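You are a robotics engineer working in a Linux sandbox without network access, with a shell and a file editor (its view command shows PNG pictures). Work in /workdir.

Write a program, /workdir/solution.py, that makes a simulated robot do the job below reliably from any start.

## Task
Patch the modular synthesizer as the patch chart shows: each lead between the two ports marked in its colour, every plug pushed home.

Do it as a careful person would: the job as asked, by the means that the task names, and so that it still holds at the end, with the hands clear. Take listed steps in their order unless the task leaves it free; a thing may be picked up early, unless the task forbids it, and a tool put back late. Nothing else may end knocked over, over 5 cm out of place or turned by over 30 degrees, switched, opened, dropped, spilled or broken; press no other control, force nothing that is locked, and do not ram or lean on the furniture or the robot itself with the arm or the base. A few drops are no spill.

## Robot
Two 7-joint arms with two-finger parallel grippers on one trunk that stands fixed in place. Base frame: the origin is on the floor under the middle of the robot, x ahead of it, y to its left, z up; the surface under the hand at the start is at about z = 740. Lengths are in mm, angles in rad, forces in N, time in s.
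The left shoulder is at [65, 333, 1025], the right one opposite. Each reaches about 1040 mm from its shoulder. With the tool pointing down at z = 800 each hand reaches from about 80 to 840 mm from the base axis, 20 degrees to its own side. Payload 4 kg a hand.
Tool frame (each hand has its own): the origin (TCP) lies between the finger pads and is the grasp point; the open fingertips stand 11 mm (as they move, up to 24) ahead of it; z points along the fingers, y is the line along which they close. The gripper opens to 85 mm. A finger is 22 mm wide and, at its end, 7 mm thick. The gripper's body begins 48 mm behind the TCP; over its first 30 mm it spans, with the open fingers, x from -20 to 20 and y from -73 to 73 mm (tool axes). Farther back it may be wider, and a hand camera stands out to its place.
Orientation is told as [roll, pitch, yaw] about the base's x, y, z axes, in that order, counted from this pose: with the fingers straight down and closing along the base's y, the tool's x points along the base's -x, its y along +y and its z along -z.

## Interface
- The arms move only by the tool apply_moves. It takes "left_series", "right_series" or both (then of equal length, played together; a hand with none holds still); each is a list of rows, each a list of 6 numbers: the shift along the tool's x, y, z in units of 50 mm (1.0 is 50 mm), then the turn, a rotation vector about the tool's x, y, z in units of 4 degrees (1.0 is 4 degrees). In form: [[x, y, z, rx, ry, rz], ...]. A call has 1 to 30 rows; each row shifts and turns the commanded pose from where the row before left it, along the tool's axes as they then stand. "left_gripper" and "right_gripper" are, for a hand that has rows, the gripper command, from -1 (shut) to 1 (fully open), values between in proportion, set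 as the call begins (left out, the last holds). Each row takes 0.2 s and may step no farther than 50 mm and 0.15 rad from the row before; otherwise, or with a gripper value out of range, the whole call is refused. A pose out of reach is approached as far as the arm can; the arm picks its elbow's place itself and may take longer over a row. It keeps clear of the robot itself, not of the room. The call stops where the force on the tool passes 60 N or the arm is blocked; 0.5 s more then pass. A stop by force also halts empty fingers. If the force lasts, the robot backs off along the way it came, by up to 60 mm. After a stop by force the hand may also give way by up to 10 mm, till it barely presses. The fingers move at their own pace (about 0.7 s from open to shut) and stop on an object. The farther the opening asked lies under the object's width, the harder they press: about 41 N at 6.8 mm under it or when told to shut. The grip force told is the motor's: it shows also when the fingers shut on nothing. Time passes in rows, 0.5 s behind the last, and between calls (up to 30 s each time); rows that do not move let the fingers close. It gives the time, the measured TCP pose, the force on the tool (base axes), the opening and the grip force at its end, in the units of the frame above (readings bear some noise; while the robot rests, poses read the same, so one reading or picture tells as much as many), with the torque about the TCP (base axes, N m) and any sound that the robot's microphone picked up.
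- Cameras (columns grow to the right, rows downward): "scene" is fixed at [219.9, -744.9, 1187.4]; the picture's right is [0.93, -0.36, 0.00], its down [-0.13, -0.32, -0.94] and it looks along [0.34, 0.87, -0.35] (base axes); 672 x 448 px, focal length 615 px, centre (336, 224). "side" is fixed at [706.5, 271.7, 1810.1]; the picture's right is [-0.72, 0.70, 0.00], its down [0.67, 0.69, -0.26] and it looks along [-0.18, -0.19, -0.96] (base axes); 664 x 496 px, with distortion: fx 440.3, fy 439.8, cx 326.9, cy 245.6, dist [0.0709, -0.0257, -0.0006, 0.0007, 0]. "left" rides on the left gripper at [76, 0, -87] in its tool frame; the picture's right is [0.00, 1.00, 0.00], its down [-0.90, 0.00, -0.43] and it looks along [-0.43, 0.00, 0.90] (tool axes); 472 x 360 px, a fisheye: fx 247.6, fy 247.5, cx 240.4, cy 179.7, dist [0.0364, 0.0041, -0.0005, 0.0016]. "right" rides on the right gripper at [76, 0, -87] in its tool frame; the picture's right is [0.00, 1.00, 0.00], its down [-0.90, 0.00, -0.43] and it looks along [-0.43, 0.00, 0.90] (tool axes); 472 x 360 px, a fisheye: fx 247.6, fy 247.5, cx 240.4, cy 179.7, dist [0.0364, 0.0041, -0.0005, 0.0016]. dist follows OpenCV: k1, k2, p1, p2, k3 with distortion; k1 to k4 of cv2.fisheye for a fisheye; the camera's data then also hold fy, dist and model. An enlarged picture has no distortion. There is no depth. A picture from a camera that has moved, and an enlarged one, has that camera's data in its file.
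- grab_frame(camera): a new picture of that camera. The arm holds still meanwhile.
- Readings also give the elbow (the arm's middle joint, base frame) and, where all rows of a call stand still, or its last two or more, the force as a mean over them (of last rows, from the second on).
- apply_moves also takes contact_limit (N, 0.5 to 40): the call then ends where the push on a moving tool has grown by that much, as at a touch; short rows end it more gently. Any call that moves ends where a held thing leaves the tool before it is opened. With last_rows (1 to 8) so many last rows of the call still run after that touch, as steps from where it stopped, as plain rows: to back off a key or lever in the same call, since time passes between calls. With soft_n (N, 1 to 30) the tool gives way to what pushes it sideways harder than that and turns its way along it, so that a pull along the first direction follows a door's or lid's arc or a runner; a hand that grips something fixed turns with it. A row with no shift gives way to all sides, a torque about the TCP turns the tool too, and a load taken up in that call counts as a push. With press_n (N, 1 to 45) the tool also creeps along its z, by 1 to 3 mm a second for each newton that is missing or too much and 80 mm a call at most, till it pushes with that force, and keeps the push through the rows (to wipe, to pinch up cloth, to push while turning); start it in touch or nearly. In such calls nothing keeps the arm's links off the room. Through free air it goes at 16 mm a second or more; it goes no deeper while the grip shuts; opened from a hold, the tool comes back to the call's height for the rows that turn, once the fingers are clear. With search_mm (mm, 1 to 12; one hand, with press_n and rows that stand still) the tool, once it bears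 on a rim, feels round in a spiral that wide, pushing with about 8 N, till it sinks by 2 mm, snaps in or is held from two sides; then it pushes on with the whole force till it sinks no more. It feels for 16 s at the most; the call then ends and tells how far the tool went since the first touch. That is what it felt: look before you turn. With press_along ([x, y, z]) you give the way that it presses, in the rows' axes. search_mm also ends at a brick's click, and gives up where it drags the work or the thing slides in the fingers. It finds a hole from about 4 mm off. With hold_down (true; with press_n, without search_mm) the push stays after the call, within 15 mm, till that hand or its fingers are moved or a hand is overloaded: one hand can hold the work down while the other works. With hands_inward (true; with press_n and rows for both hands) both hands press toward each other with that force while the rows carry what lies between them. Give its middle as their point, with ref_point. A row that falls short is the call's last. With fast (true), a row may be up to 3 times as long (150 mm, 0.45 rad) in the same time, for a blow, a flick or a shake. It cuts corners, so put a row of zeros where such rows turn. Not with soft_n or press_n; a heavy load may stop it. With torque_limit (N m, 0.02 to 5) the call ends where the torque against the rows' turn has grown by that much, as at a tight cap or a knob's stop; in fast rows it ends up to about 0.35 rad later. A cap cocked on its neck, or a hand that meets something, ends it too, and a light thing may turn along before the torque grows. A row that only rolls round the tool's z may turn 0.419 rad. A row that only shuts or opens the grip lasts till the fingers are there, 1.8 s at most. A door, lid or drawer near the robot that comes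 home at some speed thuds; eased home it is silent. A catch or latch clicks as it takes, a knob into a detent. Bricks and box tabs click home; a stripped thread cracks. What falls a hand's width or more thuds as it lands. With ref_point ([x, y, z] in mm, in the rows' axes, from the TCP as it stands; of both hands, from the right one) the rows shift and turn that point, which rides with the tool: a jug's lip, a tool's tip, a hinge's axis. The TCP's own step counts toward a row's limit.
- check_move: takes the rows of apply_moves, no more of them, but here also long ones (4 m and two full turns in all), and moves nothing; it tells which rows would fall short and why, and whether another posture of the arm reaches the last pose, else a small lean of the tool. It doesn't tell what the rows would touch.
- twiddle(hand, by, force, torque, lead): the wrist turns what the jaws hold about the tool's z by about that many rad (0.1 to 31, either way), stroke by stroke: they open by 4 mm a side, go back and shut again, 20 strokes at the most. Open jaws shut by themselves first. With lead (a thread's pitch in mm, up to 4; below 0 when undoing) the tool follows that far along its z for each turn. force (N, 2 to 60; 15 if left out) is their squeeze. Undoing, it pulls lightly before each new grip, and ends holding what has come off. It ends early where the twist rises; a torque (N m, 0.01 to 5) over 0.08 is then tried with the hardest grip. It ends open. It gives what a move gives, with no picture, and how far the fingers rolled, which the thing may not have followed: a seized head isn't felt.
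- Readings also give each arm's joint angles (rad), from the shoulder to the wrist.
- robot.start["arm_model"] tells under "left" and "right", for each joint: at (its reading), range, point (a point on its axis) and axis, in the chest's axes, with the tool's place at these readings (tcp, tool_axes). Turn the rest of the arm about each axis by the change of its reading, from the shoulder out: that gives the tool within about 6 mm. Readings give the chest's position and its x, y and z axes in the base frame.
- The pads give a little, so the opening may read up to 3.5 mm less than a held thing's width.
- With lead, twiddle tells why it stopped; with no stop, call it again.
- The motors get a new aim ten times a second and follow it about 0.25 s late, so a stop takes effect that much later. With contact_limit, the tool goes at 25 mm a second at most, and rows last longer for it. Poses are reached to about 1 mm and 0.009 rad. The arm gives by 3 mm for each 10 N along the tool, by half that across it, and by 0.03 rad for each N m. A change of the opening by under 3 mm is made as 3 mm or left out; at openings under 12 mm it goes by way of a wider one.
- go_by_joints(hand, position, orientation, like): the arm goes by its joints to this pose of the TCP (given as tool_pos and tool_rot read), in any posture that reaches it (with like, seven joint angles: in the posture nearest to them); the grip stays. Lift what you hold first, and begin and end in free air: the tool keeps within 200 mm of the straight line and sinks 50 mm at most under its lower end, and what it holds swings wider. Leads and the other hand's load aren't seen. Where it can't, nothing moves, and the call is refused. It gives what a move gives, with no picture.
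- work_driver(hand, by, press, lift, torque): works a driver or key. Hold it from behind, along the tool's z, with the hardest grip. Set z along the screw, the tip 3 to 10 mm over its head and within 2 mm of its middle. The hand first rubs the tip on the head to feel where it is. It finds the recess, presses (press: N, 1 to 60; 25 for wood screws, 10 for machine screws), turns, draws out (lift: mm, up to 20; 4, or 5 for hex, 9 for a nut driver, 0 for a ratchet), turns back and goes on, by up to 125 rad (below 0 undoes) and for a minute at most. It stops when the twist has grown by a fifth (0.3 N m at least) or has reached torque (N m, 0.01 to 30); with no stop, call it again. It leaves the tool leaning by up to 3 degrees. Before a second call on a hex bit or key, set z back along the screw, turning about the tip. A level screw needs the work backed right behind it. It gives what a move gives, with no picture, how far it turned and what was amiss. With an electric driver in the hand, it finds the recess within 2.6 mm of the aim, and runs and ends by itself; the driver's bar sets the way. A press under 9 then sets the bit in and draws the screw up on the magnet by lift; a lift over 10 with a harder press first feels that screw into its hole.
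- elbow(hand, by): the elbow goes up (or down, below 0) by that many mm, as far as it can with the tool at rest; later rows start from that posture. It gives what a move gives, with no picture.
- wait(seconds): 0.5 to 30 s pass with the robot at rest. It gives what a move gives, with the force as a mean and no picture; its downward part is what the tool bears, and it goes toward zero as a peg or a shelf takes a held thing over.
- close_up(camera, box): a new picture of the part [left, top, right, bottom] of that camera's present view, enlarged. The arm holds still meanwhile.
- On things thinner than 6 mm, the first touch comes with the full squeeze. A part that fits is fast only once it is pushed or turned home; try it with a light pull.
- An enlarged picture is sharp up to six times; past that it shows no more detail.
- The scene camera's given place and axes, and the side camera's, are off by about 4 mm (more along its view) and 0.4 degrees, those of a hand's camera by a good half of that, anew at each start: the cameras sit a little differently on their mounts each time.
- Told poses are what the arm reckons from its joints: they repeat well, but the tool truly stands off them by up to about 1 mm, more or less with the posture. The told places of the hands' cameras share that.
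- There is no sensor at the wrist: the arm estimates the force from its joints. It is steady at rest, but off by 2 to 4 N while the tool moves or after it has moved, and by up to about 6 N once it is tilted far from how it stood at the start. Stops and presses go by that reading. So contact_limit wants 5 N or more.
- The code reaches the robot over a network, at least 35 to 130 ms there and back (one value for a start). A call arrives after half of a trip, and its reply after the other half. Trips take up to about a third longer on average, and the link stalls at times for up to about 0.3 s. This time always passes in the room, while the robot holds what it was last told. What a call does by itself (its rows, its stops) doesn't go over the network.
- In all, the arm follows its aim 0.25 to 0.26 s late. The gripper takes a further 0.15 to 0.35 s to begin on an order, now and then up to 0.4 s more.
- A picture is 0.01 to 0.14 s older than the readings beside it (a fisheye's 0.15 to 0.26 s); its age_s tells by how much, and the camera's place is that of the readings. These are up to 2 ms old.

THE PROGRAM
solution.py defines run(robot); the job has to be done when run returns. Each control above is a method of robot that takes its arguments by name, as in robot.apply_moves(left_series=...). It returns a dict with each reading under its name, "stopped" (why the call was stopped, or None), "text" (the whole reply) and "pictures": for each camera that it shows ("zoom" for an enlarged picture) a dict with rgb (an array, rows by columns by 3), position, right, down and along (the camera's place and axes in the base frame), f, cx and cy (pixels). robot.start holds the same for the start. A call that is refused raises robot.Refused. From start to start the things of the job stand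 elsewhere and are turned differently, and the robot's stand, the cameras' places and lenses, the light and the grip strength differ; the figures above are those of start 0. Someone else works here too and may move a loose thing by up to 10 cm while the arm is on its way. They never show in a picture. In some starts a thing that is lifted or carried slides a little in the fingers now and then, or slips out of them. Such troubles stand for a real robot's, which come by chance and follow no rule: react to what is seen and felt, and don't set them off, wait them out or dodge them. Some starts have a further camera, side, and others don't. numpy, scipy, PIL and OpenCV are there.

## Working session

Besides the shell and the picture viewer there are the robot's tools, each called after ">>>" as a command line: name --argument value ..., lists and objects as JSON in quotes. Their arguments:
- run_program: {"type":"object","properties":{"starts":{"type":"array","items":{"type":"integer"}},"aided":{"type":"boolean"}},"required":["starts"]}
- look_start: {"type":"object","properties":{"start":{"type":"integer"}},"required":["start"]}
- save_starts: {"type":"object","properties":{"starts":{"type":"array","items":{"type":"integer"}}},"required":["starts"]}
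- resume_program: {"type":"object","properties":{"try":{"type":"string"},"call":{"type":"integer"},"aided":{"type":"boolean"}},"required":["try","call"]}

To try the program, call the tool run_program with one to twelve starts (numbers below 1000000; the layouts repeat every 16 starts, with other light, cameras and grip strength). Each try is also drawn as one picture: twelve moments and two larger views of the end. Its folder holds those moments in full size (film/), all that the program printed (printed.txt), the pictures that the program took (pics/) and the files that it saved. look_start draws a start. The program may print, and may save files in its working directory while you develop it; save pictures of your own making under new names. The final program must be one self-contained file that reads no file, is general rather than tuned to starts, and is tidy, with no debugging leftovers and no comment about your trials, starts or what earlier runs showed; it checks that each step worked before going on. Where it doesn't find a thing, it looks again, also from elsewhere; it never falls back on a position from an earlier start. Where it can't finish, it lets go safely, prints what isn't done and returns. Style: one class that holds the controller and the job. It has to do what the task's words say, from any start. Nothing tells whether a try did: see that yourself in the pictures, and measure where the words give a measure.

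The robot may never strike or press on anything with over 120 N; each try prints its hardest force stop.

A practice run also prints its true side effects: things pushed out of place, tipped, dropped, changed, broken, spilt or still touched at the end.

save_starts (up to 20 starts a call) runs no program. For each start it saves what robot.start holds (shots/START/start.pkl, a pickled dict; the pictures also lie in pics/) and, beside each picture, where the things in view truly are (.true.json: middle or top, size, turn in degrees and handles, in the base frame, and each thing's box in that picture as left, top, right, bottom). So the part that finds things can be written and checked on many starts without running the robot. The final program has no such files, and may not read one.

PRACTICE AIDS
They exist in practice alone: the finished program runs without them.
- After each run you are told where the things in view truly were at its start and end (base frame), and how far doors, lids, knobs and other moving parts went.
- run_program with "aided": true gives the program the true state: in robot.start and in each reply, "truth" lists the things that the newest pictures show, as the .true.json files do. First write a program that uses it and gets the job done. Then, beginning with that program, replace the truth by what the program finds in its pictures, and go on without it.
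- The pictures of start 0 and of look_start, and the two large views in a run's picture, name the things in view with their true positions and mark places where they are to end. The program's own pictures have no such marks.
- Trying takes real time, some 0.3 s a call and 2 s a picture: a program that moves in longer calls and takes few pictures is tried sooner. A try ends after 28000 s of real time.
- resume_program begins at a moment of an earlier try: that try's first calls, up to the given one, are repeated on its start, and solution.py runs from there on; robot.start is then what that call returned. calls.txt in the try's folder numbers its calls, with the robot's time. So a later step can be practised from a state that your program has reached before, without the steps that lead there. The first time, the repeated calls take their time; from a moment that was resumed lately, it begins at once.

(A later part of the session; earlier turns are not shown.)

```bash
cd /workdir && sed -n 420,860p main.py
```

```text
                outward.append(axes @ normal)
        outline = np.array(outline)
        picture = self.zoom(hand, outline.reshape(-1, 3), margin=16)
        grey = cv2.GaussianBlur(picture["rgb"].astype(np.float32).mean(2), (0, 0), 0.8)
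        pixels = project(picture, outline)
        normals = unit(pixels[:, -1] - pixels[:, 0])[:, ::-1] * [-1, 1]
        normals *= np.sign(((project(picture, outline[:, 0] + outward) - pixels[:, 0]) * normals).sum(1))[:, None]
        shift = np.zeros(3)
        for reach in (26, 8):
            across = np.arange(-reach, reach, 0.25)
            probes = project(picture, outline - shift)[:, :, None] + across[:, None] * normals[:, None, None]
            steepest = np.gradient(sample(grey, probes), axis=2).argmax(2)
            edges = np.take_along_axis(probes, steepest[..., None, None], 2)[:, :, 0]
            fit = least_squares(lambda x: ((project(picture, outline - x) - edges) * normals[:, None]).sum(2).ravel(),
                                shift, loss="cauchy", f_scale=reach / 8)
            shift = fit.x
        if np.mean(abs(fit.fun) < 2) < 0.75 or np.linalg.norm(shift) > 12:
            return False
        self.camera_shift[hand] += axes.T @ shift
        return True

    # ------------------------------------------------------- panel and chart

    def on_panel(self, points, panel=None):
        origin, axes = panel or self.panel
        return origin + np.asarray(points, float) @ axes.T

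    def in_panel(self, points):
        return (np.asarray(points, float) - self.panel[0]) @ self.panel[1]

    def panel_yaw(self):
        return math.degrees(math.atan2(self.panel[1][1, 1], self.panel[1][0, 1]))

    @staticmethod
    def corners(extent):
        return np.array([[u, v, 0.0] for u in extent[:2] for v in extent[2:]])

    @staticmethod
    def panel_sketch(scale):
        """How the panel roughly looks: a light field with dark jacks, labels and knobs in a dark case."""
        u, v, _ = np.moveaxis(plane_grid(np.zeros(3), np.eye(3), CASE, scale), -1, 0)
        sketch = ((u > FIELD[0]) & (u < FIELD[1]) & (v > FIELD[2]) & (v < FIELD[3])).astype(np.float32)
        across = u % 48 - 24
        sketch[np.hypot(across, v - KNOBS[0, 1]) < 9] = 0
        sketch[(abs(across) < 13) & (abs(v - 51) < 4)] = 0.6
        for row in (-33, 0, 33):
            sketch[np.hypot(across, v - row) < 5] = 0.5
            sketch[(abs(across) < 11) & (abs(v - row + 11.5) < 3)] = 0.65
        return sketch

    def spot_panel(self, picture):
        """Where in a picture the panel roughly lies, or None."""
        sketch, extent, scale = self.panel_sketch(2.0), (-420, 420, -300, 300), 2.0
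        middle = np.array([630.0, picture["position"][1], TABLE_GUESS + PANEL_HEIGHT])
        best, panel = 0.5, None
        for yaw in np.arange(-45, 46, 2.5):
            axes = np.column_stack([heading(yaw - 90), heading(yaw), UP])
            grid = plane_grid(middle, axes, extent, scale)
            view = np.log(rectify(picture, grid).mean(2) + 30)
            score, (x, y) = peak(cv2.matchTemplate(view, sketch, cv2.TM_CCOEFF_NORMED))
            if score > best:
                best, panel = score, (grid[round(y), round(x)] - axes @ [CASE[0], CASE[3], 0], axes)
        return panel

    def fit_panel(self, picture, panel, marks, seen_at):
        """The panel's pose that shows its marks where they were seen, and how far off each one stays."""
        pixels = project(picture, self.on_panel(seen_at, panel))
        pixel_size = np.linalg.norm(panel[0] - picture["position"]) / picture["f"]

        def moved(x):
            return panel[0] + x[:3], cv2.Rodrigues(x[3:] / 100)[0] @ panel[1]

        def misfit(x):
            errors = (project(picture, self.on_panel(marks, moved(x))) - pixels) * pixel_size
            return np.r_[errors.ravel(), moved(x)[1][:2, 2] * 20]

        fit = least_squares(misfit, np.zeros(6), loss="soft_l1", f_scale=0.3)
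        return moved(fit.x), np.hypot(*fit.fun[:-2].reshape(-1, 2).T)

    def fit_jacks(self, picture, panel):
        """The panel's pose from the rings of its empty jacks, or None."""
        scale, marks = 0.4, np.array(list(JACKS.values()))
        radius = np.hypot(*np.mgrid[-20:21, -20:21]) * scale
        for reach in (15, 6, 5):
            view = np.log(rectify(picture, plane_grid(*panel, CASE, scale)).mean(2) + 12)
            rings = 0
            for ring in (2, 3, 4.2, 5.4):
                band = np.exp(-(radius - ring) ** 2 / 0.72)
                kernel = band * (radius - np.average(radius, weights=band))
                rings = rings + cv2.filter2D(view, -1, kernel / abs(kernel).sum()) ** 2
            seen_at = []
            for u, v, _ in marks:
                corner = np.round(np.array([u - CASE[0], CASE[3] - v]) / scale).astype(int) - reach
                x, y = corner + peak(rings[corner[1]:, corner[0]:][:2 * reach + 1, :2 * reach + 1])[1]
                seen_at.append([CASE[0] + x * scale, CASE[3] - y * scale, 0])
            panel, errors = self.fit_panel(picture, panel, marks, seen_at)
        return panel if np.sum(errors < 0.6) >= 15 else None

    @staticmethod
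    def ink(picture, panel, margin):
        """The panel's print as seen from above, free of shadows and of coloured cables."""
        extent = np.array(CASE) + MAP_SCALE * margin * np.array([-1, 1, -1, 1])
        _, saturation, value = balanced_hsv(rectify(picture, plane_grid(*panel, extent, MAP_SCALE)))
        darkness = np.clip(1 - value / surround(value, 5 / MAP_SCALE), 0, 0.5) * (saturation < 0.42) * (value > 8)
        return cv2.GaussianBlur(darkness, (0, 0), 1.0)

    def match_panel(self, picture, panel, reach):
        """The panel's pose from its labels, as far as they show between the cables, or None."""
        labels = [jack + [0, -10, 0] for jack in JACKS.values()] + [[u, 51, 0] for u in KNOBS[:, 0]]
        wide, high = 34, 14
        for margin in (int(reach / MAP_SCALE), 7):
            view = self.ink(picture, panel, margin)
            marks, scores = [], []
            for u, v, _ in labels:
                x, y = round((u - CASE[0]) / MAP_SCALE), round((CASE[3] - v) / MAP_SCALE)
                window = view[y - high:y + high + 1 + 2 * margin, x - wide:x + wide + 1 + 2 * margin]
                patch = self.panel_map[y - high:y + high + 1, x - wide:x + wide + 1]
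                scores.append(cv2.matchTemplate(window + 0.01 * self.random.random(window.shape, np.float32),
                                                patch, cv2.TM_CCOEFF_NORMED))
                marks.append([u, v, 0.0])
            votes = sum(cv2.dilate(np.maximum(s, 0) ** 3, np.ones((5, 5))) for s in scores)
            low = np.maximum(np.round(peak(votes)[1]).astype(int) - 7, 0)
            peaks = [peak(s[low[1]:low[1] + 15, low[0]:low[0] + 15]) for s in scores]
            good = np.array([score > 0.6 for score, _ in peaks])
            if good.sum() < 5:
                return None
            shifts = np.array([[*((low + place - margin) * MAP_SCALE * [1, -1]), 0] for _, place in peaks])
            panel, errors = self.fit_panel(picture, panel, np.array(marks)[good], (marks + shifts)[good])
        return panel if np.sum(errors < 0.6) >= max(5, 0.6 * len(errors)) else None

    def chart_diagrams(self, picture):
        """Every framed drawing of the panel in a picture: its corners and a straightened view."""
        value = picture["rgb"].astype(np.float32).max(2)
        dark = value < 0.6 * surround(cv2.GaussianBlur(value, (0, 0), 1), 21)
        outlines, family = cv2.findContours(dark.astype(np.uint8), cv2.RETR_CCOMP, cv2.CHAIN_APPROX_SIMPLE)
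        holes = {}
        for outline, links in zip(outlines, family[0] if outlines else []):
            if links[3] >= 0 and cv2.contourArea(outline) > 300:
                holes.setdefault(links[3], []).append(outline)
        size = plane_grid(np.zeros(3), np.eye(3), CASE, 0.5).shape[1::-1]
        field = (self.corners(FIELD)[[1, 3, 2, 0], :2] - [CASE[0], CASE[3]]) * [2, -2]
        for parts in holes.values():
            hull = cv2.convexHull(np.vstack(parts))
            quad = cv2.approxPolyDP(hull, 0.03 * cv2.arcLength(hull, True), True)[:, 0].astype(np.float32)
            if len(quad) == 4 and cv2.contourArea(quad) > 4000:
                quad = quad[np.argsort(np.arctan2(*(quad - quad.mean(0)).T[::-1]))]
                mapping = cv2.getPerspectiveTransform(quad, field.astype(np.float32))
                yield quad, cv2.warpPerspective(picture["rgb"], mapping, size)

    @staticmethod
    def chart_marks(view):
        """The pair of jacks that a straightened diagram marks in each colour, or None if it is unclear."""
        hue, saturation, value = balanced_hsv(view)
        grid = plane_grid(np.zeros(3), np.eye(3), CASE, 0.5)
        marks = {}
        for jack, place in JACKS.items():
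            radius = np.linalg.norm(grid - place, axis=2)
            dot, paper = (radius > 2.5) & (radius < 4.2), (radius > 8) & (radius < 16)
            if np.median(saturation[dot]) > 0.35:
                tint = np.degrees(np.angle(np.exp(1j * np.radians(hue[dot])).mean()))
                colour = min(HUES, key=lambda name: abs((tint - HUES[name][0] + 180) % 360 - 180))
                marks.setdefault(colour, []).append(jack)
            elif np.median(value[dot]) < 0.45 * np.median(value[paper]):
                marks.setdefault("black", []).append(jack)
        return marks if marks and all(len(pair) == 2 for pair in marks.values()) else None

    # ----------------------------------------------------------------- plugs

    @staticmethod
    def colour_map(picture, colour, near):
        """How much each pixel looks like a lead of this colour that is about at the point near."""
        if "hsv" not in picture:
            picture["hsv"] = balanced_hsv(picture["rgb"])
        hue, saturation, value = picture["hsv"]
        pixels_per_mm = picture["f"] / np.linalg.norm(near - picture["position"])
        if colour == "black":
            value = value / surround(value, 24 * pixels_per_mm)
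            likeness = np.clip((0.82 - value) / 0.3, 0, 1) * np.clip((0.2 - saturation * value) / 0.08, 0, 1)
        else:
            off = ((hue - HUES[colour][0] + 180) % 360 - 180) / HUES[colour][1]
            tint = saturation * np.exp(-off ** 4)
            purest = cv2.dilate(cv2.blur(tint, (2, 2)), np.ones((int(10 * pixels_per_mm) | 1,) * 2))
            likeness = np.clip((tint / np.maximum(purest, 0.45) - 0.3) / 0.45, 0, 1)
        return cv2.GaussianBlur(likeness.astype(np.float32), (0, 0), 0.6 * pixels_per_mm)

    @staticmethod
    def plug_scores(views, places, axes):
        """How well plugs at these poses fit the views (picture, colour map): 1 at best."""
        probes = [(t, s * o, 0, w) for s in (-1, 1) for t in (-10, -6, -2, 2, 6, 10) for o, w in ((3.5, 1), (5.6, -1))]
        probes += [(t, s * o, rim, w) for s in (-1, 1) for t, o, rim, w in (
            (11, 2.8, 3.3, 1.5), (13.3, 3.0, 3.3, -1.5), (-16, 2.2, 0, 0.7), (-17, 4.8, 0, -0.7),
            (-22, 0.8, 0, 0.7), (-22, 3.8, 0, -0.7), (-29, 0, 0, 0.7), (33, 0, 0, -0.7))]
        along, across, rim, weight = np.array(probes).T
        total = 0
        for picture, likeness in views:
            sight = unit(places - picture["position"])
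            sideways = unit(np.cross(axes, sight))
            edge = np.cross(sideways, axes) * -np.sign((sight * axes).sum(1))[:, None]
            points = (places[:, None] + along[:, None] * axes[:, None] + across[:, None] * sideways[:, None]
                      + rim[:, None] * edge[:, None])
            total = total + sample(likeness, project(picture, points)) @ weight
        return total / len(views) / weight[weight > 0].sum()

    def refine_plug(self, views, place, axis, free):
        """The best-fitting plug pose near this one; free masks the base axes along which it may change."""
        for spread in (2.0, 1.3, 0.9, 0.6, 0.4, 0.25, 0.15, 0.1):
            places = place + spread * self.random.normal(size=(250, 3)) * free
            axes = unit(axis + spread * 0.06 * self.random.normal(size=(250, 3)) * free)
            best = np.argsort(-self.plug_scores(views, places, axes))[:8]
            place, axis = places[best].mean(0), unit(axes[best].mean(0))
        return self.plug_scores(views, place[None], axis[None])[0], place, axis

    def best_plugs(self, views, places, axes, free, count):
        """Up to count distinct plugs, from every pairing of these places and axes, the best first."""
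        places = places[np.all([sample(m, project(p, places)) > 0.55 for p, m in views], axis=0)]
        places = places[self.random.permutation(len(places))[:6000]]
        if not len(places):
            return []
        scores = np.array([self.plug_scores(views, places, np.tile(axis, (len(places), 1))) for axis in axes])
        found = []
        for _ in range(count + 3):
            k, i = np.unravel_index(scores.argmax(), scores.shape)
            if scores[k, i] < 0.25:
                break
            found.append(self.refine_plug(views, places[i], axes[k], free))
            scores[:, np.linalg.norm(places - places[i], axis=1) < 12] = 0
        plugs = []
        for plug in sorted(found, key=lambda f: -f[0]):
            if all(np.linalg.norm(plug[1] - other[1]) > 14 for other in plugs):
                plugs.append(plug)
        return plugs[:count]

    @staticmethod
    def trace_cable(picture, likeness, place, axis, steps):
        """The way of the cable over the table from a lying plug, in steps of 5 mm, and how clearly each step shows."""
        ways, bearings, scores = (place - 25 * axis)[None, None], np.arctan2([-axis[1]], [-axis[0]]), np.zeros((1, 0))
        for _ in range(steps):
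            bearings = (bearings[:, None] + np.radians([-20, -8, 0, 8, 20])).ravel()
            ahead = np.column_stack([np.cos(bearings), np.sin(bearings), 0 * bearings])
            ways, scores = np.repeat(ways, 5, axis=0), np.repeat(scores, 5, axis=0)
            ends = ways[:, -1] + 5 * ahead
            on, *beside = (sample(likeness, project(picture, ends + s * np.cross(ahead, UP))) for s in (0, -5, 5))
            ways, scores = np.hstack([ways, ends[:, None]]), np.column_stack([scores, on - np.maximum(*beside)])
            keep = np.argsort(-scores.sum(1))[:80]
            ways, bearings, scores = ways[keep], bearings[keep], scores[keep]
        return ways[0, 1:], scores[0]

    def lying_plugs(self, picture, colour, middle, reach):
        """The plugs of this colour that lie on the table within reach of the point middle, the clearest first."""
        middle = np.r_[middle[:2], self.table + BARREL_RADIUS]
        places = plane_grid(middle, np.eye(3), (-reach, reach, -reach, reach), 2.0).reshape(-1, 3)
        sights = places - picture["position"]
        u, v, _ = self.in_panel(places + sights * PANEL_HEIGHT / sights[:, 2:]).T
        beside_case = (abs(u) > CASE[1] + 4) | (v < CASE[2] - 4) | (v > CASE[3] + 4)
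        above_fingers = sights @ picture["down"] < 0.15 * sights @ picture["along"]
        view = picture, self.colour_map(picture, colour, middle)
        plugs = self.best_plugs([view], places[beside_case & above_fingers],
                                [heading(a) for a in range(0, 360, 10)], np.array([1, 1, 0]), 4)
        least, steps = (0.45, 20) if picture.get("model") == "fisheye" else (0.54, 7)
        return [plug for plug in plugs if plug[0] > least and self.trace_cable(*view, *plug[1:], steps)[1].mean() > 0.3][:2]

    # ---------------------------------------------------------------- survey

    def unfold(self):
        """Bring both arms into their working posture and find how their cameras sit."""
        down = pointing(180, 90)
        self.move_together({"left": ([450, 300, 1080], down), "right": ([450, -150, 1080], down)})
        for hand in ("right", "left"):
            for x, y in ((380, 150), (350, 110), (410, 200)):
                self.swing(hand, [x, SIDE[hand] * y, 980], pointing(-80 * SIDE[hand], 45))
                if self.calibrate(hand):
                    break

    def find_panel(self):
        """Measure the panel and keep a map of its print."""
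        self.swing("right", [400, -260, 1050], pointing(80, 80))
        for x, y in ((480, 210), (480, 40), (540, 270), (420, 130)):
            self.glide({"left": ([x, y, 1000], pointing(-35, 50))})
            rough = self.spot_panel(self.look("left"))
            if rough:
                self.glide({"left": (rough[0] + [-105, 65, 195], pointing(-30, 56))})
                rough = self.spot_panel(self.look("left"))
            if rough:
                picture = self.zoom("left", self.on_panel(self.corners(CASE), rough))
                self.panel = self.fit_jacks(picture, rough)
                if self.panel:
                    self.panel_map = self.ink(picture, self.panel, 0)
                    self.table, self.wall = self.panel[0][2] - PANEL_HEIGHT, self.panel[0][1] + WALL_GUESS
                    return
        raise RuntimeError("the synthesizer was not found")

    def find_card(self, views):
        """Measure the card that the chart is on, from the corners of its diagram in these views (picture, corners)."""
        def on_card(x, points):
            return x[:3] + x[5] * points @ np.column_stack([heading(x[3] - 90), pointing(x[3], -x[4])[:, 2], UP]).T

        def misfit(x):
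            errors = [project(picture, on_card(x, self.corners(FIELD)[[1, 3, 2, 0]])) - quad for picture, quad in views]
            return np.r_[np.ravel(errors), (on_card(x, self.corners(CARD)[0])[2] - self.table) / 3]

        fit = least_squares(misfit, [*(self.panel[0] + [250, 0, 100]), 0, 60, 1.2])
        self.card = on_card(fit.x, plane_grid(np.zeros(3), np.eye(3), CARD, 6.0).reshape(-1, 3))

    def read_chart(self):
        """The pair of jacks for each colour, as two looks at the chart agree on it."""
        readings = []
        for x, y, azimuth in ((-40, 130, -28), (-20, 100, -24), (-60, 120, -35), (-30, 40, -15), (-30, -20, -5)):
            self.glide({"left": (self.panel[0] + [x, y, 220], pointing(azimuth, 28))})
            for rough, _ in self.chart_diagrams(self.look("left")):
                picture = self.look("left", rough)
                for quad, view in self.chart_diagrams(picture):
                    marks = self.chart_marks(view)
                    readings.append((marks, (picture, quad)))
                    views = [view for other, view in readings if other == marks]
                    if marks and len(views) > 1:
                        self.find_card(views)
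                        return marks
        raise RuntimeError("the chart could not be read")

    def find_wall(self, picture):
        """Measure where the wall stands, from the dark line at its foot."""
        middle = np.array([picture["position"][0], self.panel[0][1], self.table])
        grid = plane_grid(middle, np.eye(3), (-300, 300, 320, 480), 1.0)
        view = np.log(rectify(picture, grid).mean(2) + 5)
        darkness = np.percentile(surround(view, 15) - 1 - view, 30, axis=1)
        if darkness.max() > 0.05:
            self.wall = grid[darkness.argmax(), 0, 1]

    def look_for(self, colours):
        """Look down on the table from one place after another till these leads are sighted."""
        x, y, _ = self.panel[0]
        left = self.wall - WRIST_ROOM - 35
        lookouts = [("left", x - 20, left, -90), ("right", x - 20, y - 265, 90), ("left", 400, 130, -90),
                    ("right", 400, -120, 90), ("left", x + 80, left - 15, 90), ("right", x + 60, y - 280, -90),
                    ("left", 420, left - 15, 90), ("right", 400, 0, -90)]
        for hand in SIDE:
            self.park(hand)
        for number, (hand, x, y, azimuth) in enumerate(lookouts):
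            self.park(OTHER[hand])
            place = np.array([x, y, 1020.0])
            self.swing(hand, place, self.within_reach(hand, place, pointing(azimuth, 90)))
            picture = self.look(hand)
            if number == 0:
                self.find_wall(picture)
            for colour in [colour for colour in colours if colour not in self.sighted]:
                for _, place, _ in self.lying_plugs(picture, colour, self.pose(hand)[0], 290):
                    if all(np.linalg.norm(place - known) > 20 for known, _ in self.sighted.get(colour, [])):
                        for score, *plug in self.lying_plugs(self.zoom(hand, around(place, [80, 80, 0])), colour, place, 60):
                            if score > 0.62:
                                self.sighted.setdefault(colour, []).append(plug)
            if all(colour in self.sighted for colour in colours):
                return

    # -------------------------------------------------------------- planning

    def at_jack(self, jack, azimuth, back=0.0, up=0.0):
        """The tool's pose with its plug home in a jack, or this far behind and above that."""
        bearing = self.panel_yaw() + azimuth
        axes = pointing(bearing, SLOPE)
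        return self.on_panel(JACKS[jack]) + (SEATED + up) * UP - back * heading(bearing) - axes @ PLUG_IN_TOOL, axes

    @staticmethod
    @functools.lru_cache(maxsize=None)
    def crowding(jack, azimuth, other):
        """How much a hand that comes to a jack from this side meets the plug in another one, or the knobs."""
        axes, heights = pointing(90 + azimuth, SLOPE), np.arange(10.0, 130.0, 10.0)
        points, weights = (KNOBS, 1.0) if other is None else (JACKS[other] + heights[:, None] * UP, (30 / (heights + 10)) ** 2)
        way = [JACKS[jack] + (SEATED + up) * UP - back * heading(90 + azimuth) for back, up in ((0, 0), (0, 22), (30, 40), (70, 75))]
        gaps = np.min([gripper_gap((points - plug) @ axes + PLUG_IN_TOOL) for plug in way], axis=0)
        return float(np.sum(weights * np.maximum(0, 14 - gaps) ** 2))

    def approaches(self, hand, jack, leading):
        """The sides from which a hand may come to a jack, each with how awkward it is for the arm."""
        costs = {}
        for inward in range(-15, 41, 5) if leading else range(-40, 101, 5):
            azimuth = -SIDE[hand] * inward
            wrist = self.wrist_offset(hand, *self.at_jack(jack, azimuth))
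            costs[azimuth] = (0.02 * (inward - 10) ** 2 + 3 * max(0, WRIST_NEAR + 10 - np.linalg.norm(wrist)) ** 2
                              + max(0, np.linalg.norm(wrist) - WRIST_FAR) ** 2
                              + max(0, (wrist + self.shoulder(hand))[1] + WRIST_ROOM - self.wall) ** 2)
        return costs

    def best_approach(self, costs, jack, taken):
        """The least cost of coming to a jack past the plugs in the taken ones, and the side for it."""
        return min((cost + sum(self.crowding(jack, azimuth, other) for other in [None, *taken]), azimuth)
                   for azimuth, cost in costs.items())

    def plan_order(self, chart):
        """The order of the leads in which the seated plugs are least in the way of the later ones."""
        sides = {jack: self.approaches(hand, jack, hand == "left")
                 for pair in chart.values() for hand, jack in zip(SIDE, pair)}

        @functools.lru_cache(maxsize=None)
        def rest(done):
            taken, plans = [jack for colour in done for jack in chart[colour]], []
            for colour in sorted(set(chart) - done):
                first, second = chart[colour]
                cost, order = rest(done | {colour})
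                plans.append((cost + self.best_approach(sides[first], first, taken)[0]
                              + self.best_approach(sides[second], second, taken + [first])[0], [colour] + order))
            return min(plans, default=(0.0, []))

        return rest(frozenset())[1]

    # ---------------------------------------------------------- taking a lead

    def nearer_hand(self, place):
        return "left" if self.in_panel(place)[0] < 0 else "right"

    def shunned(self, place):
        """How much a place on the table is to be avoided: under the patched leads, where a grasp failed, or far off."""
        u, v, _ = self.in_panel(place)
        under_leads = bool(self.seated) and abs(u) < CASE[1] + 15 and v > 0
        return 6 * under_leads + 6 * sum(np.linalg.norm(place - missed) < 12 for missed in self.missed) + place[0] / 1000

    def grasp_pose(self, hand, place, axis, radius):
        """The handiest lean of the tool over a place on a lying lead: how awkward it is, and the tool's pose."""
        plugs = [JACKS[jack] + height * UP for jack in self.seated for height in (20, 40, 60)]
        solid = np.vstack([plane_grid(*self.panel, CASE, 6.0).reshape(-1, 3), self.on_panel([*KNOBS, *plugs]), self.card])
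        solid = solid[np.linalg.norm((solid - place)[:, :2], axis=1) < 200]
        leans = []
        for pitch, roll in itertools.product(range(-24, 25, 8), range(-20, 21, 2)):
            axes = turn(np.cross(axis, UP), pitch) @ turn(axis, roll) @ from_above(axis)
            tool = place - (26 - radius) * axes[:, 2]
            raised_finger = (2 + 12 / radius) * abs(math.sin(math.radians(roll)))
            stretch = np.linalg.norm(self.wrist_offset(hand, tool, axes)) - WRIST_FAR
            leans.append((25 * (1 + axes[2, 2]) + 15 * max(0, raised_finger - 0.5) ** 2 + max(0, stretch) ** 2 / 8, tool, axes))
        best = math.inf, None
        for cost, tool, axes in sorted(leans, key=lambda lean: lean[0]):
            if cost < best[0]:
                gap = min(gripper_gap((solid - tool) @ axes).min(initial=99),
                          self.wall - (tool + GRIPPER_CORNERS @ axes.T)[:, 1].max(),
                          self.wall - (tool - WRIST_BACK * axes[:, 2])[1] - 0.7 * WRIST_ROOM)
                best = min(best, (cost + max(0, 14 - gap) ** 2 / 8, (tool, axes)), key=lambda option: option[0])
        return best

    def grasps(self, hand, picture, colour, plugs):
        """The ways to take a lying lead, by a plug or by the cable behind it, the handiest first."""
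        likeness = {each: self.colour_map(picture, each, plugs[0][1]) for each in [*HUES, "black"]}
        others = np.max([image for each, image in likeness.items() if each != colour], axis=0)
        along, beside = np.meshgrid(np.arange(-13, 14, 2.0), np.arange(-21, 22, 2.0))
```

```bash
cd /workdir && sed -n 860,1320p main.py
```

```text
        along, beside = np.meshgrid(np.arange(-13, 14, 2.0), np.arange(-21, 22, 2.0))
        grasps = []
        for _, plug, plug_axis in plugs:
            way, scores = self.trace_cable(picture, likeness[colour], plug, plug_axis, 19)
            spots = [(plug, plug_axis, 0.0)]
            spots += [(way[k - 1:k + 2].mean(0) + (CABLE_RADIUS - BARREL_RADIUS) * UP, unit(way[k - 3] - way[k + 3]), 30.0 + 5 * k)
                      for k in range(3, 16, 3) if scores[k - 2:k + 3].min() > 0.45 and scores[:k].mean() > 0.45]
            for place, axis, slack in spots:
                awkward, pose = self.grasp_pose(hand, place, axis, CABLE_RADIUS if slack else BARREL_RADIUS)
                pixels = project(picture, place + along[..., None] * axis + beside[..., None] * np.cross(axis, UP))
                clutter = np.maximum(sample(others, pixels), sample(likeness[colour], pixels) * (abs(beside) > 8))
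                cost = awkward + self.shunned(place) + 40 * clutter[abs(beside) > 4].mean() + (3 + slack / 100) * (slack > 0)
                grasps.append({"cost": cost, "awkward": awkward, "pose": pose, "place": place, "slack": slack, "plug": plug})
        return sorted(grasps, key=lambda grasp: grasp["cost"])

    def overhead(self, hand, place, axes):
        """A pose high over a place on the table, turned as these axes are."""
        high = np.array([place[0], min(place[1], self.wall - WRIST_ROOM - 30), 1030.0])
        return high, self.within_reach(hand, high, from_above(-axes[:, 0]))

    def hover_over_lead(self, colour):
        """Bring a hand over the handiest place to take a lying lead, and measure that place; gives hand and grasp."""
        if colour not in self.sighted:
            self.look_for([colour])
        if colour not in self.sighted:
            raise RuntimeError(f"the {colour} lead was not found on the table")
        place, axis = min(self.sighted.pop(colour), key=lambda plug: self.shunned(plug[0])
                          + min(10, self.grasp_pose(self.nearer_hand(plug[0]), *plug, BARREL_RADIUS)[0]))
        hand = self.nearer_hand(place)
        self.park(OTHER[hand])
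        if not self.points_down(hand):
            self.park(hand)
        self.swing(hand, *self.overhead(hand, place, from_above(axis)))
        region, reach, grasp = around(place, [135, 135, 0]), 110, None
        for _ in range(4):
            picture = self.zoom(hand, region)
            plugs = self.lying_plugs(picture, colour, place, reach)
            if not plugs:
                raise RuntimeError(f"the {colour} lead is no longer where it was")
            before, grasp = grasp, self.grasps(hand, picture, colour, plugs)[0]
            if grasp["awkward"] > 20 or (before and max(apart(before["pose"], grasp["pose"])) < 20):
                break
            (tool, axes), place = grasp["pose"], grasp["plug"]
            self.way_out[hand] = [self.overhead(hand, tool, axes)]
            if apart(self.pose(hand), grasp["pose"])[1] > 40:
                self.move(hand, *self.overhead(hand, *self.pose(hand)))
                self.swing(hand, *self.way_out[hand][0])
            hover = tool + (100 + grasp["slack"]) * UP
            self.move(hand, hover, self.within_reach(hand, hover, axes), opening=15 if grasp["slack"] else 18)
            region, reach = np.vstack([around(place, [65, 65, 0]), around(grasp["place"], [40, 40, 0])]), 20
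        return hand, grasp

    def sweep_from_wall(self, hand, place):
        """Draw a lead that lies too near the wall away from it, with shut fingers that go down along the wall."""
        axes = turn([1, 0, 0], 35) @ pointing(180, 90)
        start = np.array([place[0], self.wall - 40, self.table + 50])
        self.back_out(hand)
        self.way_out[hand] = [self.overhead(hand, start, axes)]
        self.swing(hand, *self.way_out[hand][0])
        self.move(hand, start + [0, -30, 60], axes, opening=0)
        self.move(hand, start, axes, step=15)
        self.way_out[hand].append((start + [0, -70, 60], axes))
        self.feel(hand, heading(90), 35)
        self.move(hand, self.pose(hand)[0] - 3 * heading(90), axes)
        self.touch_down(hand, 1.0)
        self.move(hand, self.pose(hand)[0] - 75 * heading(90), axes, step=6)
        self.back_out(hand)

    def pick_up(self, colour):
        """Take a lying lead by one end, lift it till the other plug dangles, and bring it before the synthesizer."""
        hand, grasp = self.hover_over_lead(colour)
        (tool, axes), slack = grasp["pose"], grasp["slack"]
        self.missed.append(grasp["place"])
        if grasp["awkward"] > 20:
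            if grasp["place"][1] > self.wall - 70:
                self.sweep_from_wall(hand, grasp["place"])
            raise RuntimeError(f"the {colour} lead lay out of the fingers' reach")
        self.way_out[hand].append((tool + 60 * UP, axes))
        self.move(hand, tool + 50 * UP, axes, step=25)
        if self.touch_down(hand, 0.5 if slack else max(0.5, 2.2 - 12 * math.hypot(*axes[:2, 2]))) > 6:
            raise RuntimeError(f"the fingers came down on something beside the {colour} lead")
        self.take(hand, "across", f"the {colour} lead on the table", slack)
        self.missed.clear()
        high, upright = self.way_out[hand].pop(0)
        self.move(hand, *self.way_out[hand].pop(), step=12)
        u, v, _ = self.in_panel(high)
        if v > CASE[2]:
            high = self.on_panel([-SIDE[hand] * max(abs(u), CASE[1] + 55), v, 0])
        high[2] = self.presenting(hand)[0][2]
        self.move(hand, high, self.within_reach(hand, high, upright), step=30)
        self.swing(hand, [HANDOVER[0] + 20, np.clip(high[1], -150, self.parked("left")[0][1]), high[2]],
                   from_above(-axes[:, 0]))

    def lay_down(self, hand, colour):
        """Lay the lead that dangles from a hand out on the free table, and let go of it."""
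        side, down = SIDE[hand], pointing(-90 * SIDE[hand], 90)
        nearest = min([place[0] for plugs in self.sighted.values() for place, _ in plugs], default=math.inf)
        x = np.clip(nearest - 55, HANDOVER[0] - 55, HANDOVER[0] + 10) - 30 * (self.laid_down % 2)
        self.park(OTHER[hand])
        self.present(hand)
        self.glide({hand: ([x, -60 * side, self.table + 350 - self.slack[hand]], down)})
        self.glide({hand: ([x, 140 * side, self.table + 70], down)})
        self.way_out[hand] = [([x, 140 * side, 1030.0], down)]
        self.touch_down(hand, 2.0)
        self.grip(hand, 21)
        self.laid_down += 1
        self.sighted[colour] = [(np.array([x, 140 * side, self.table + BARREL_RADIUS]), heading(90 * side))]
        self.back_out(hand)

    def presenting(self, hand):
        """The pose in which a hand lets the other plug of its lead dangle at the handover place."""
        side, slack = SIDE[hand], self.slack[hand]
        if self.hold[hand] != "across":
            return HANDOVER + [0, 58 * side, 210], pointing(-90 * side, SLOPE)
        return HANDOVER + ([0, 70 * side, 310 - slack] if slack else [0, 85 * side, 300]), pointing(-90 * side, 90)

    def present(self, hand):
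        """Bring the lead that dangles from a hand to the handover place, clear of the seated plugs."""
        (place, axes), (now, now_axes) = self.presenting(hand), self.pose(hand)
        if self.hold[hand] == "across":
            if max(apart((now, now_axes), (place, axes))) > 10:
                self.swing(hand, place, axes)
        else:
            self.glide({hand: (np.r_[0.65 * now[:2] + 0.35 * place[:2], place[2]], now_axes)})
            self.glide({hand: (place, axes)})

    def dangling_plug(self, hand, colour):
        """Look at the dangling plug from two sides; gives its place, its axis and the views."""
        side = SIDE[hand]
        level = pointing(-90 * side, SLOPE)
        for distance, reach in ((90, 45), (140, 90)):
            views = []
            for aside in (-0.5, 0.5):
                self.move(hand, HANDOVER + [aside * distance, side * (distance + 13), 5], level, opening=40)
                picture = self.zoom(hand, around(HANDOVER, [reach, reach * 0.4, reach]))
                views.append((picture, self.colour_map(picture, colour, HANDOVER)))
            span = np.arange(-reach, reach, 2.5)
            places = HANDOVER + np.stack(np.meshgrid(span, span, span), -1).reshape(-1, 3)
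            axes = [-UP] + [unit(lean * heading(azimuth) - UP) for lean in (0.25, 0.6) for azimuth in range(0, 360, 45)]
            plugs = self.best_plugs(views, places, axes, np.ones(3), 1)
            if plugs and plugs[0][0] > 0.55 and plugs[0][2][2] < -0.75:
                return *plugs[0][1:], views
        raise RuntimeError(f"no {colour} plug was seen dangling")

    def take_dangling(self, hand, colour):
        """Take the plug that dangles from the other hand, so that it stands tip down in the fingers."""
        side, holder = SIDE[hand], OTHER[hand]
        level = pointing(-90 * side, SLOPE)
        if self.pose(hand)[0][2] > HANDOVER[2] + 80 or not self.faces_inward(hand):
            self.park(hand)
            self.present(holder)
            self.swing(hand, HANDOVER + [0, 145 * side, 70], level)
        self.present(holder)
        place, axis, views = self.dangling_plug(hand, colour)

        def grasp(back):
            axes = Rotation.align_vectors([axis], [-UP])[0].as_matrix() @ level
            return place - axes @ (PLUG_IN_TOOL + [0, 0, back]), axes

        self.move(hand, *grasp(40), step=30)
        picture = self.zoom(hand, around(place, [25, 15, 35]))
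        views.append((picture, self.colour_map(picture, colour, place)))
        score, place, axis = self.refine_plug(views, place, axis, np.ones(3))
        if score < 0.55:
            raise RuntimeError(f"the {colour} plug does not hang still")
        self.way_out[hand] = [grasp(60)]
        self.move(hand, *grasp(0), step=12)
        self.take(hand, "upright", f"the dangling {colour} plug")
        self.way_out[hand].clear()

    def faces_inward(self, hand):
        """Whether a hand stands as for a handover, and not as for the panel."""
        return self.pose(hand)[1][:, 1] @ pointing(-90 * SIDE[hand], 0)[:, 1] > 0.9 and self.pose(hand)[0][0] < 460

    @staticmethod
    def gathered():
        """The poses of both hands between the handover place and the panel."""
        return {hand: (HANDOVER + [50, 75 * side, 90], pointing(-55 * side, SLOPE)) for hand, side in SIDE.items()}

    def let_dangle(self, hand):
        """Lower this hand's end of the lead under the other hand and let it go, to take its plug anew."""
        side, holder, slack = SIDE[hand], OTHER[hand], self.slack[hand]
        place, axes = self.presenting(holder)
        if not self.faces_inward(holder):
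            self.glide(self.gathered())
        self.move_together({holder: (place - 70 * UP, axes),
                            hand: (HANDOVER + [0, (125 - slack / 3) * side, 150], pointing(-90 * side, 50))}, step=30)
        self.move_together({holder: (place, axes),
                            hand: (HANDOVER + [0, 28 * side, 16 + slack], pointing(-90 * side, 28))}, step=30)
        self.grip(hand, 40)
        self.move(hand, HANDOVER + [0, 105 * side, 25 + slack / 2], pointing(-90 * side, SLOPE), step=25)
        self.call("wait", seconds=1.5)

    # -------------------------------------------------------------- plugging

    def register(self, hand, jack):
        """Measure the panel anew with this hand's camera, which also shows whether it has been moved."""
        near = np.array([place for place in JACKS.values() if abs(place[0] - JACKS[jack][0]) < 150])
        picture = self.zoom(hand, self.on_panel(np.vstack([near + [-22, -18, 0], near + [22, 25, 0]])))
        panel = self.match_panel(picture, self.panel, 14)
        if not panel:
            rough = self.spot_panel(self.look(hand))
            panel = rough and self.match_panel(self.zoom(hand, self.on_panel(self.corners(FIELD), rough)), rough, 14)
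        if not panel:
            return None
        shift = np.linalg.norm(self.on_panel(JACKS[jack], panel) - self.on_panel(JACKS[jack]))
        self.panel = panel
        return shift

    def line_up(self, hand, jack):
        """Bring a hand before a jack, with the other one beside it if it holds the other plug; gives the side."""
        side, other = SIDE[hand], OTHER[hand]
        leading = bool(self.hold[other])
        if not leading:
            self.park(other)
        elif self.faces_inward(hand) and self.faces_inward(other):
            self.move_together(self.gathered(), step=30)
        for higher in (0, 0, 35, 70, 0):
            azimuth = self.best_approach(self.approaches(hand, jack, leading), jack, set(self.seated) - {jack})[1]
            targets = {hand: self.at_jack(jack, azimuth, 70, 75 + higher)}
            if leading:
                bearing = self.panel_yaw() + azimuth
                targets[other] = (targets[hand][0] + 165 * heading(bearing - 72 * side),
                                  pointing(bearing + 35 * side, SLOPE))
            if self.points_down(hand):
                self.glide({hand: self.wayside(hand, targets[hand][0])})
            self.glide(targets)
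            shift = self.register(hand, jack)
            if shift is not None and shift < 12:
                self.glide({hand: self.at_jack(jack, azimuth, 30, 40)})
                self.way_out[hand] = [self.at_jack(jack, azimuth, 30, 40)]
                return azimuth
        raise RuntimeError("the panel could not be made out")

    def press(self, hand, jack, azimuth, force):
        """Feel the plug into the jack and push it; gives how far it stays short of home, 0 if it snapped in."""
        home, axes = self.at_jack(jack, azimuth)
        reply = self.call("apply_moves", **{hand + "_series": [[0.0] * 6] * 5}, press_n=force,
                          search_mm=8 if self.failures else 5, press_along=(axes.T @ -UP).tolist())
        return 0.0 if "snap" in reply["text"] else max(0.1, self.pose(hand)[0][2] - home[2])

    def set_square(self, hand, pin, axes):
        """Put the held plug's pin at a place, leant a little against the way that the wrist gives under a push."""
        axes = turn(np.cross(UP, axes[:, 2]), 1.5) @ axes
        self.move(hand, pin - axes @ PIN_IN_TOOL, axes, step=15)

    def seat(self, hand, jack, azimuth):
        """Push the held plug home; if it binds, set it square again, and then also take a new grip on it."""
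        place, axes = self.at_jack(jack, azimuth, 0, PIN + 8)
        self.set_square(hand, place + axes @ PIN_IN_TOOL, axes)
        for force, regrip in ((30, False), (38, True), (40, None)):
            short = self.press(hand, jack, azimuth, force)
            if not 0 < short < PIN - 3 or regrip is None:
                return short < 1.5
            if regrip:
                self.grip(hand, 16)
            place, now = self.pose(hand)
            self.set_square(hand, place + now @ PIN_IN_TOOL, axes)
            if regrip:
                self.take(hand, "upright", "the plug in the jack")

    def standing(self, picture, jack, colour):
        """How well a plug of this colour fits a picture if it stands in this jack, and how far it is short of home."""
        rises = np.arange(-3.0, PIN, 0.5)
        places = self.on_panel(JACKS[jack] + (SEATED + rises[:, None]) * UP)
        view = picture, self.colour_map(picture, colour, places[0])
        scores = self.plug_scores([view], places, np.tile(-UP, (len(rises), 1)))
        return scores.max(), rises[scores.argmax()]

    def judge(self, jack, fits):
        """Note a plug that is out of its jack or short of home, by how it fits several pictures (score, rise)."""
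        score, rise = max(fits)
        if score < 0.3:
            del self.seated[jack]
        elif score > 0.55 and all(rise > 4 for score, rise in fits if score > 0.45):
            self.proud[jack] = rise

    def plug_in(self, hand, jack, colour):
        """Push the plug that a hand holds upright home in a jack, let go, and see that it stands there."""
        azimuth = self.line_up(hand, jack)
        self.way_out[hand].append(self.at_jack(jack, azimuth, 0, PIN + 10))
        if not self.seat(hand, jack, azimuth):
            if self.failures:
                self.hold[hand] = "askew"
            raise RuntimeError(f"the {colour} plug did not go home")
        self.way_out[hand].pop()
        self.seated[jack] = colour
        self.grip(hand, 20)
        self.back_out(hand)
        fits = []
        for back, up in ((70, 75), (45, 110), (90, 50)):
            self.glide({hand: self.at_jack(jack, azimuth, back, up)})
            fits.append(self.standing(self.zoom(hand, around(self.on_panel(JACKS[jack] + 20 * UP), [30, 30, 25])), jack, colour))
            if fits[-1][0] > 0.4 and fits[-1][1] < 3:
                return
        self.judge(jack, fits)
        if jack not in self.seated or jack in self.proud:
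            raise RuntimeError(f"the {colour} plug does not stand home in its jack")

    def unplug(self, jack):
        """Take a plug out of its jack with a free hand."""
        taken = set(self.seated) - {jack}
        hand = min((each for each in SIDE if not self.hold[each]),
                   key=lambda each: self.best_approach(self.approaches(each, jack, False), jack, taken)[0])
        azimuth = self.line_up(hand, jack)
        self.grip(hand, 24)
        self.move(hand, *self.at_jack(jack, azimuth, 0, self.proud.pop(jack, 0.0)), step=10)
        self.take(hand, "upright", f"the {self.seated[jack]} plug in the jack")
        del self.seated[jack]
        self.move(hand, *self.at_jack(jack, azimuth, 0, PIN + 10), step=5)
        self.back_out(hand)

    def inspect(self):
        """Look over the patched panel from several sides, and judge every plug."""
        fits = {jack: [] for jack in self.seated}
        for hand in SIDE:
            self.park(hand)
        for hand, x, y, azimuth, slope in (("right", -140, -120, 42, 46), ("right", -70, -180, 70, 46),
                                           ("left", -130, 110, -42, 48), ("left", -70, 130, -65, 58)):
            self.park(OTHER[hand])
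            self.glide({hand: (self.panel[0] + [x, y, 170], pointing(azimuth, slope))})
            picture = self.zoom(hand, self.on_panel(np.vstack([self.corners(FIELD), self.corners(FIELD) + 30 * UP])))
            self.panel = self.match_panel(picture, self.panel, 14) or self.panel
            for jack, colour in self.seated.items():
                fits[jack].append(self.standing(picture, jack, colour))
        for jack in fits:
            self.judge(jack, fits[jack])

    # ------------------------------------------------------------------- job

    def is_patched(self, pair):
        return all(jack in self.seated and jack not in self.proud for jack in pair)

    def next_step(self, colour, pair):
        """Do what the state of this lead calls for."""
        for hand in SIDE:
            self.back_out(hand)
        holding = [hand for hand in SIDE if self.hold[hand]]
        unready = [hand for hold in ("across", "askew") for hand in holding if self.hold[hand] == hold]
        jacks = [jack for jack in pair if jack not in self.seated]
        proud = [jack for jack in pair if jack in self.proud]
        if proud:
            self.unplug(proud[0])
        elif len(holding) == len(jacks) and not unready:
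            self.plug_in(holding[0], jacks[0], colour)
        elif len(jacks) == 1:
            self.unplug(*set(pair) - set(jacks))
        elif len(holding) == 2:
            self.let_dangle(unready[0])
        elif holding and self.failures < 3:
            self.take_dangling(OTHER[holding[0]], colour)
        elif holding:
            self.lay_down(holding[0], colour)
        else:
            self.pick_up(colour)

    def let_go(self, colour, pair):
        """Set down whatever the hands hold of a lead that could not be patched."""
        for hand in SIDE:
            self.back_out(hand)
        if all(self.hold.values()):
            self.let_dangle("left")
        for hand in [hand for hand in SIDE if self.hold[hand]]:
            seated = [jack for jack in pair if jack in self.seated]
            if seated:
                front = self.on_panel([JACKS[seated[0]][0] - 40 * SIDE[hand], CASE[2] - 50, 0])
                self.glide({hand: (front + 70 * UP, self.pose(hand)[1])})
                self.way_out[hand] = [self.pose(hand)]
                self.move(hand, front, step=15)
                self.grip(hand, 30)
            else:
                self.lay_down(hand, colour)

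    @staticmethod
    def attempt(step, *arguments):
        """Do a step; tells whether it went through, and prints why not."""
        try:
            step(*arguments)
        except RuntimeError as trouble:
            print(f"Trouble: {trouble}.")
            return False
        return True

    def patch(self, colour, pair):
        """Put one lead between its two jacks, trying again after each step that goes wrong."""
        self.failures = 0
        for _ in range(32):
            if self.is_patched(pair) or self.failures > 5:
                break
            self.failures = 0 if self.attempt(self.next_step, colour, pair) else self.failures + 1
        if not any(self.attempt(self.let_go, colour, pair) for _ in range(2)):
            for hand in SIDE:
                self.attempt(self.grip, hand, 30)

    def survey(self):
        """Find the panel, read the chart and sight the leads."""
        self.find_panel()
        self.chart = self.read_chart()
        self.look_for(list(self.chart))

    def work(self):
        self.attempt(self.unfold)
        any(self.attempt(self.survey) for _ in range(3))
        if not self.chart:
            print("Not done: no lead is patched.")
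            return
        order = undone = self.plan_order(self.chart)
        for _ in range(3):
            for colour in undone:
                self.patch(colour, self.chart[colour])
            self.attempt(self.inspect)
            undone = [colour for colour in order if not self.is_patched(self.chart[colour])]
            if not undone:
                break
        for hand in SIDE:
            self.attempt(self.park, hand)
        print(f"Not done, these leads are not patched: {', '.join(undone)}." if undone else "All leads are patched.")


def run(robot):
    Patcher(robot).work()
```

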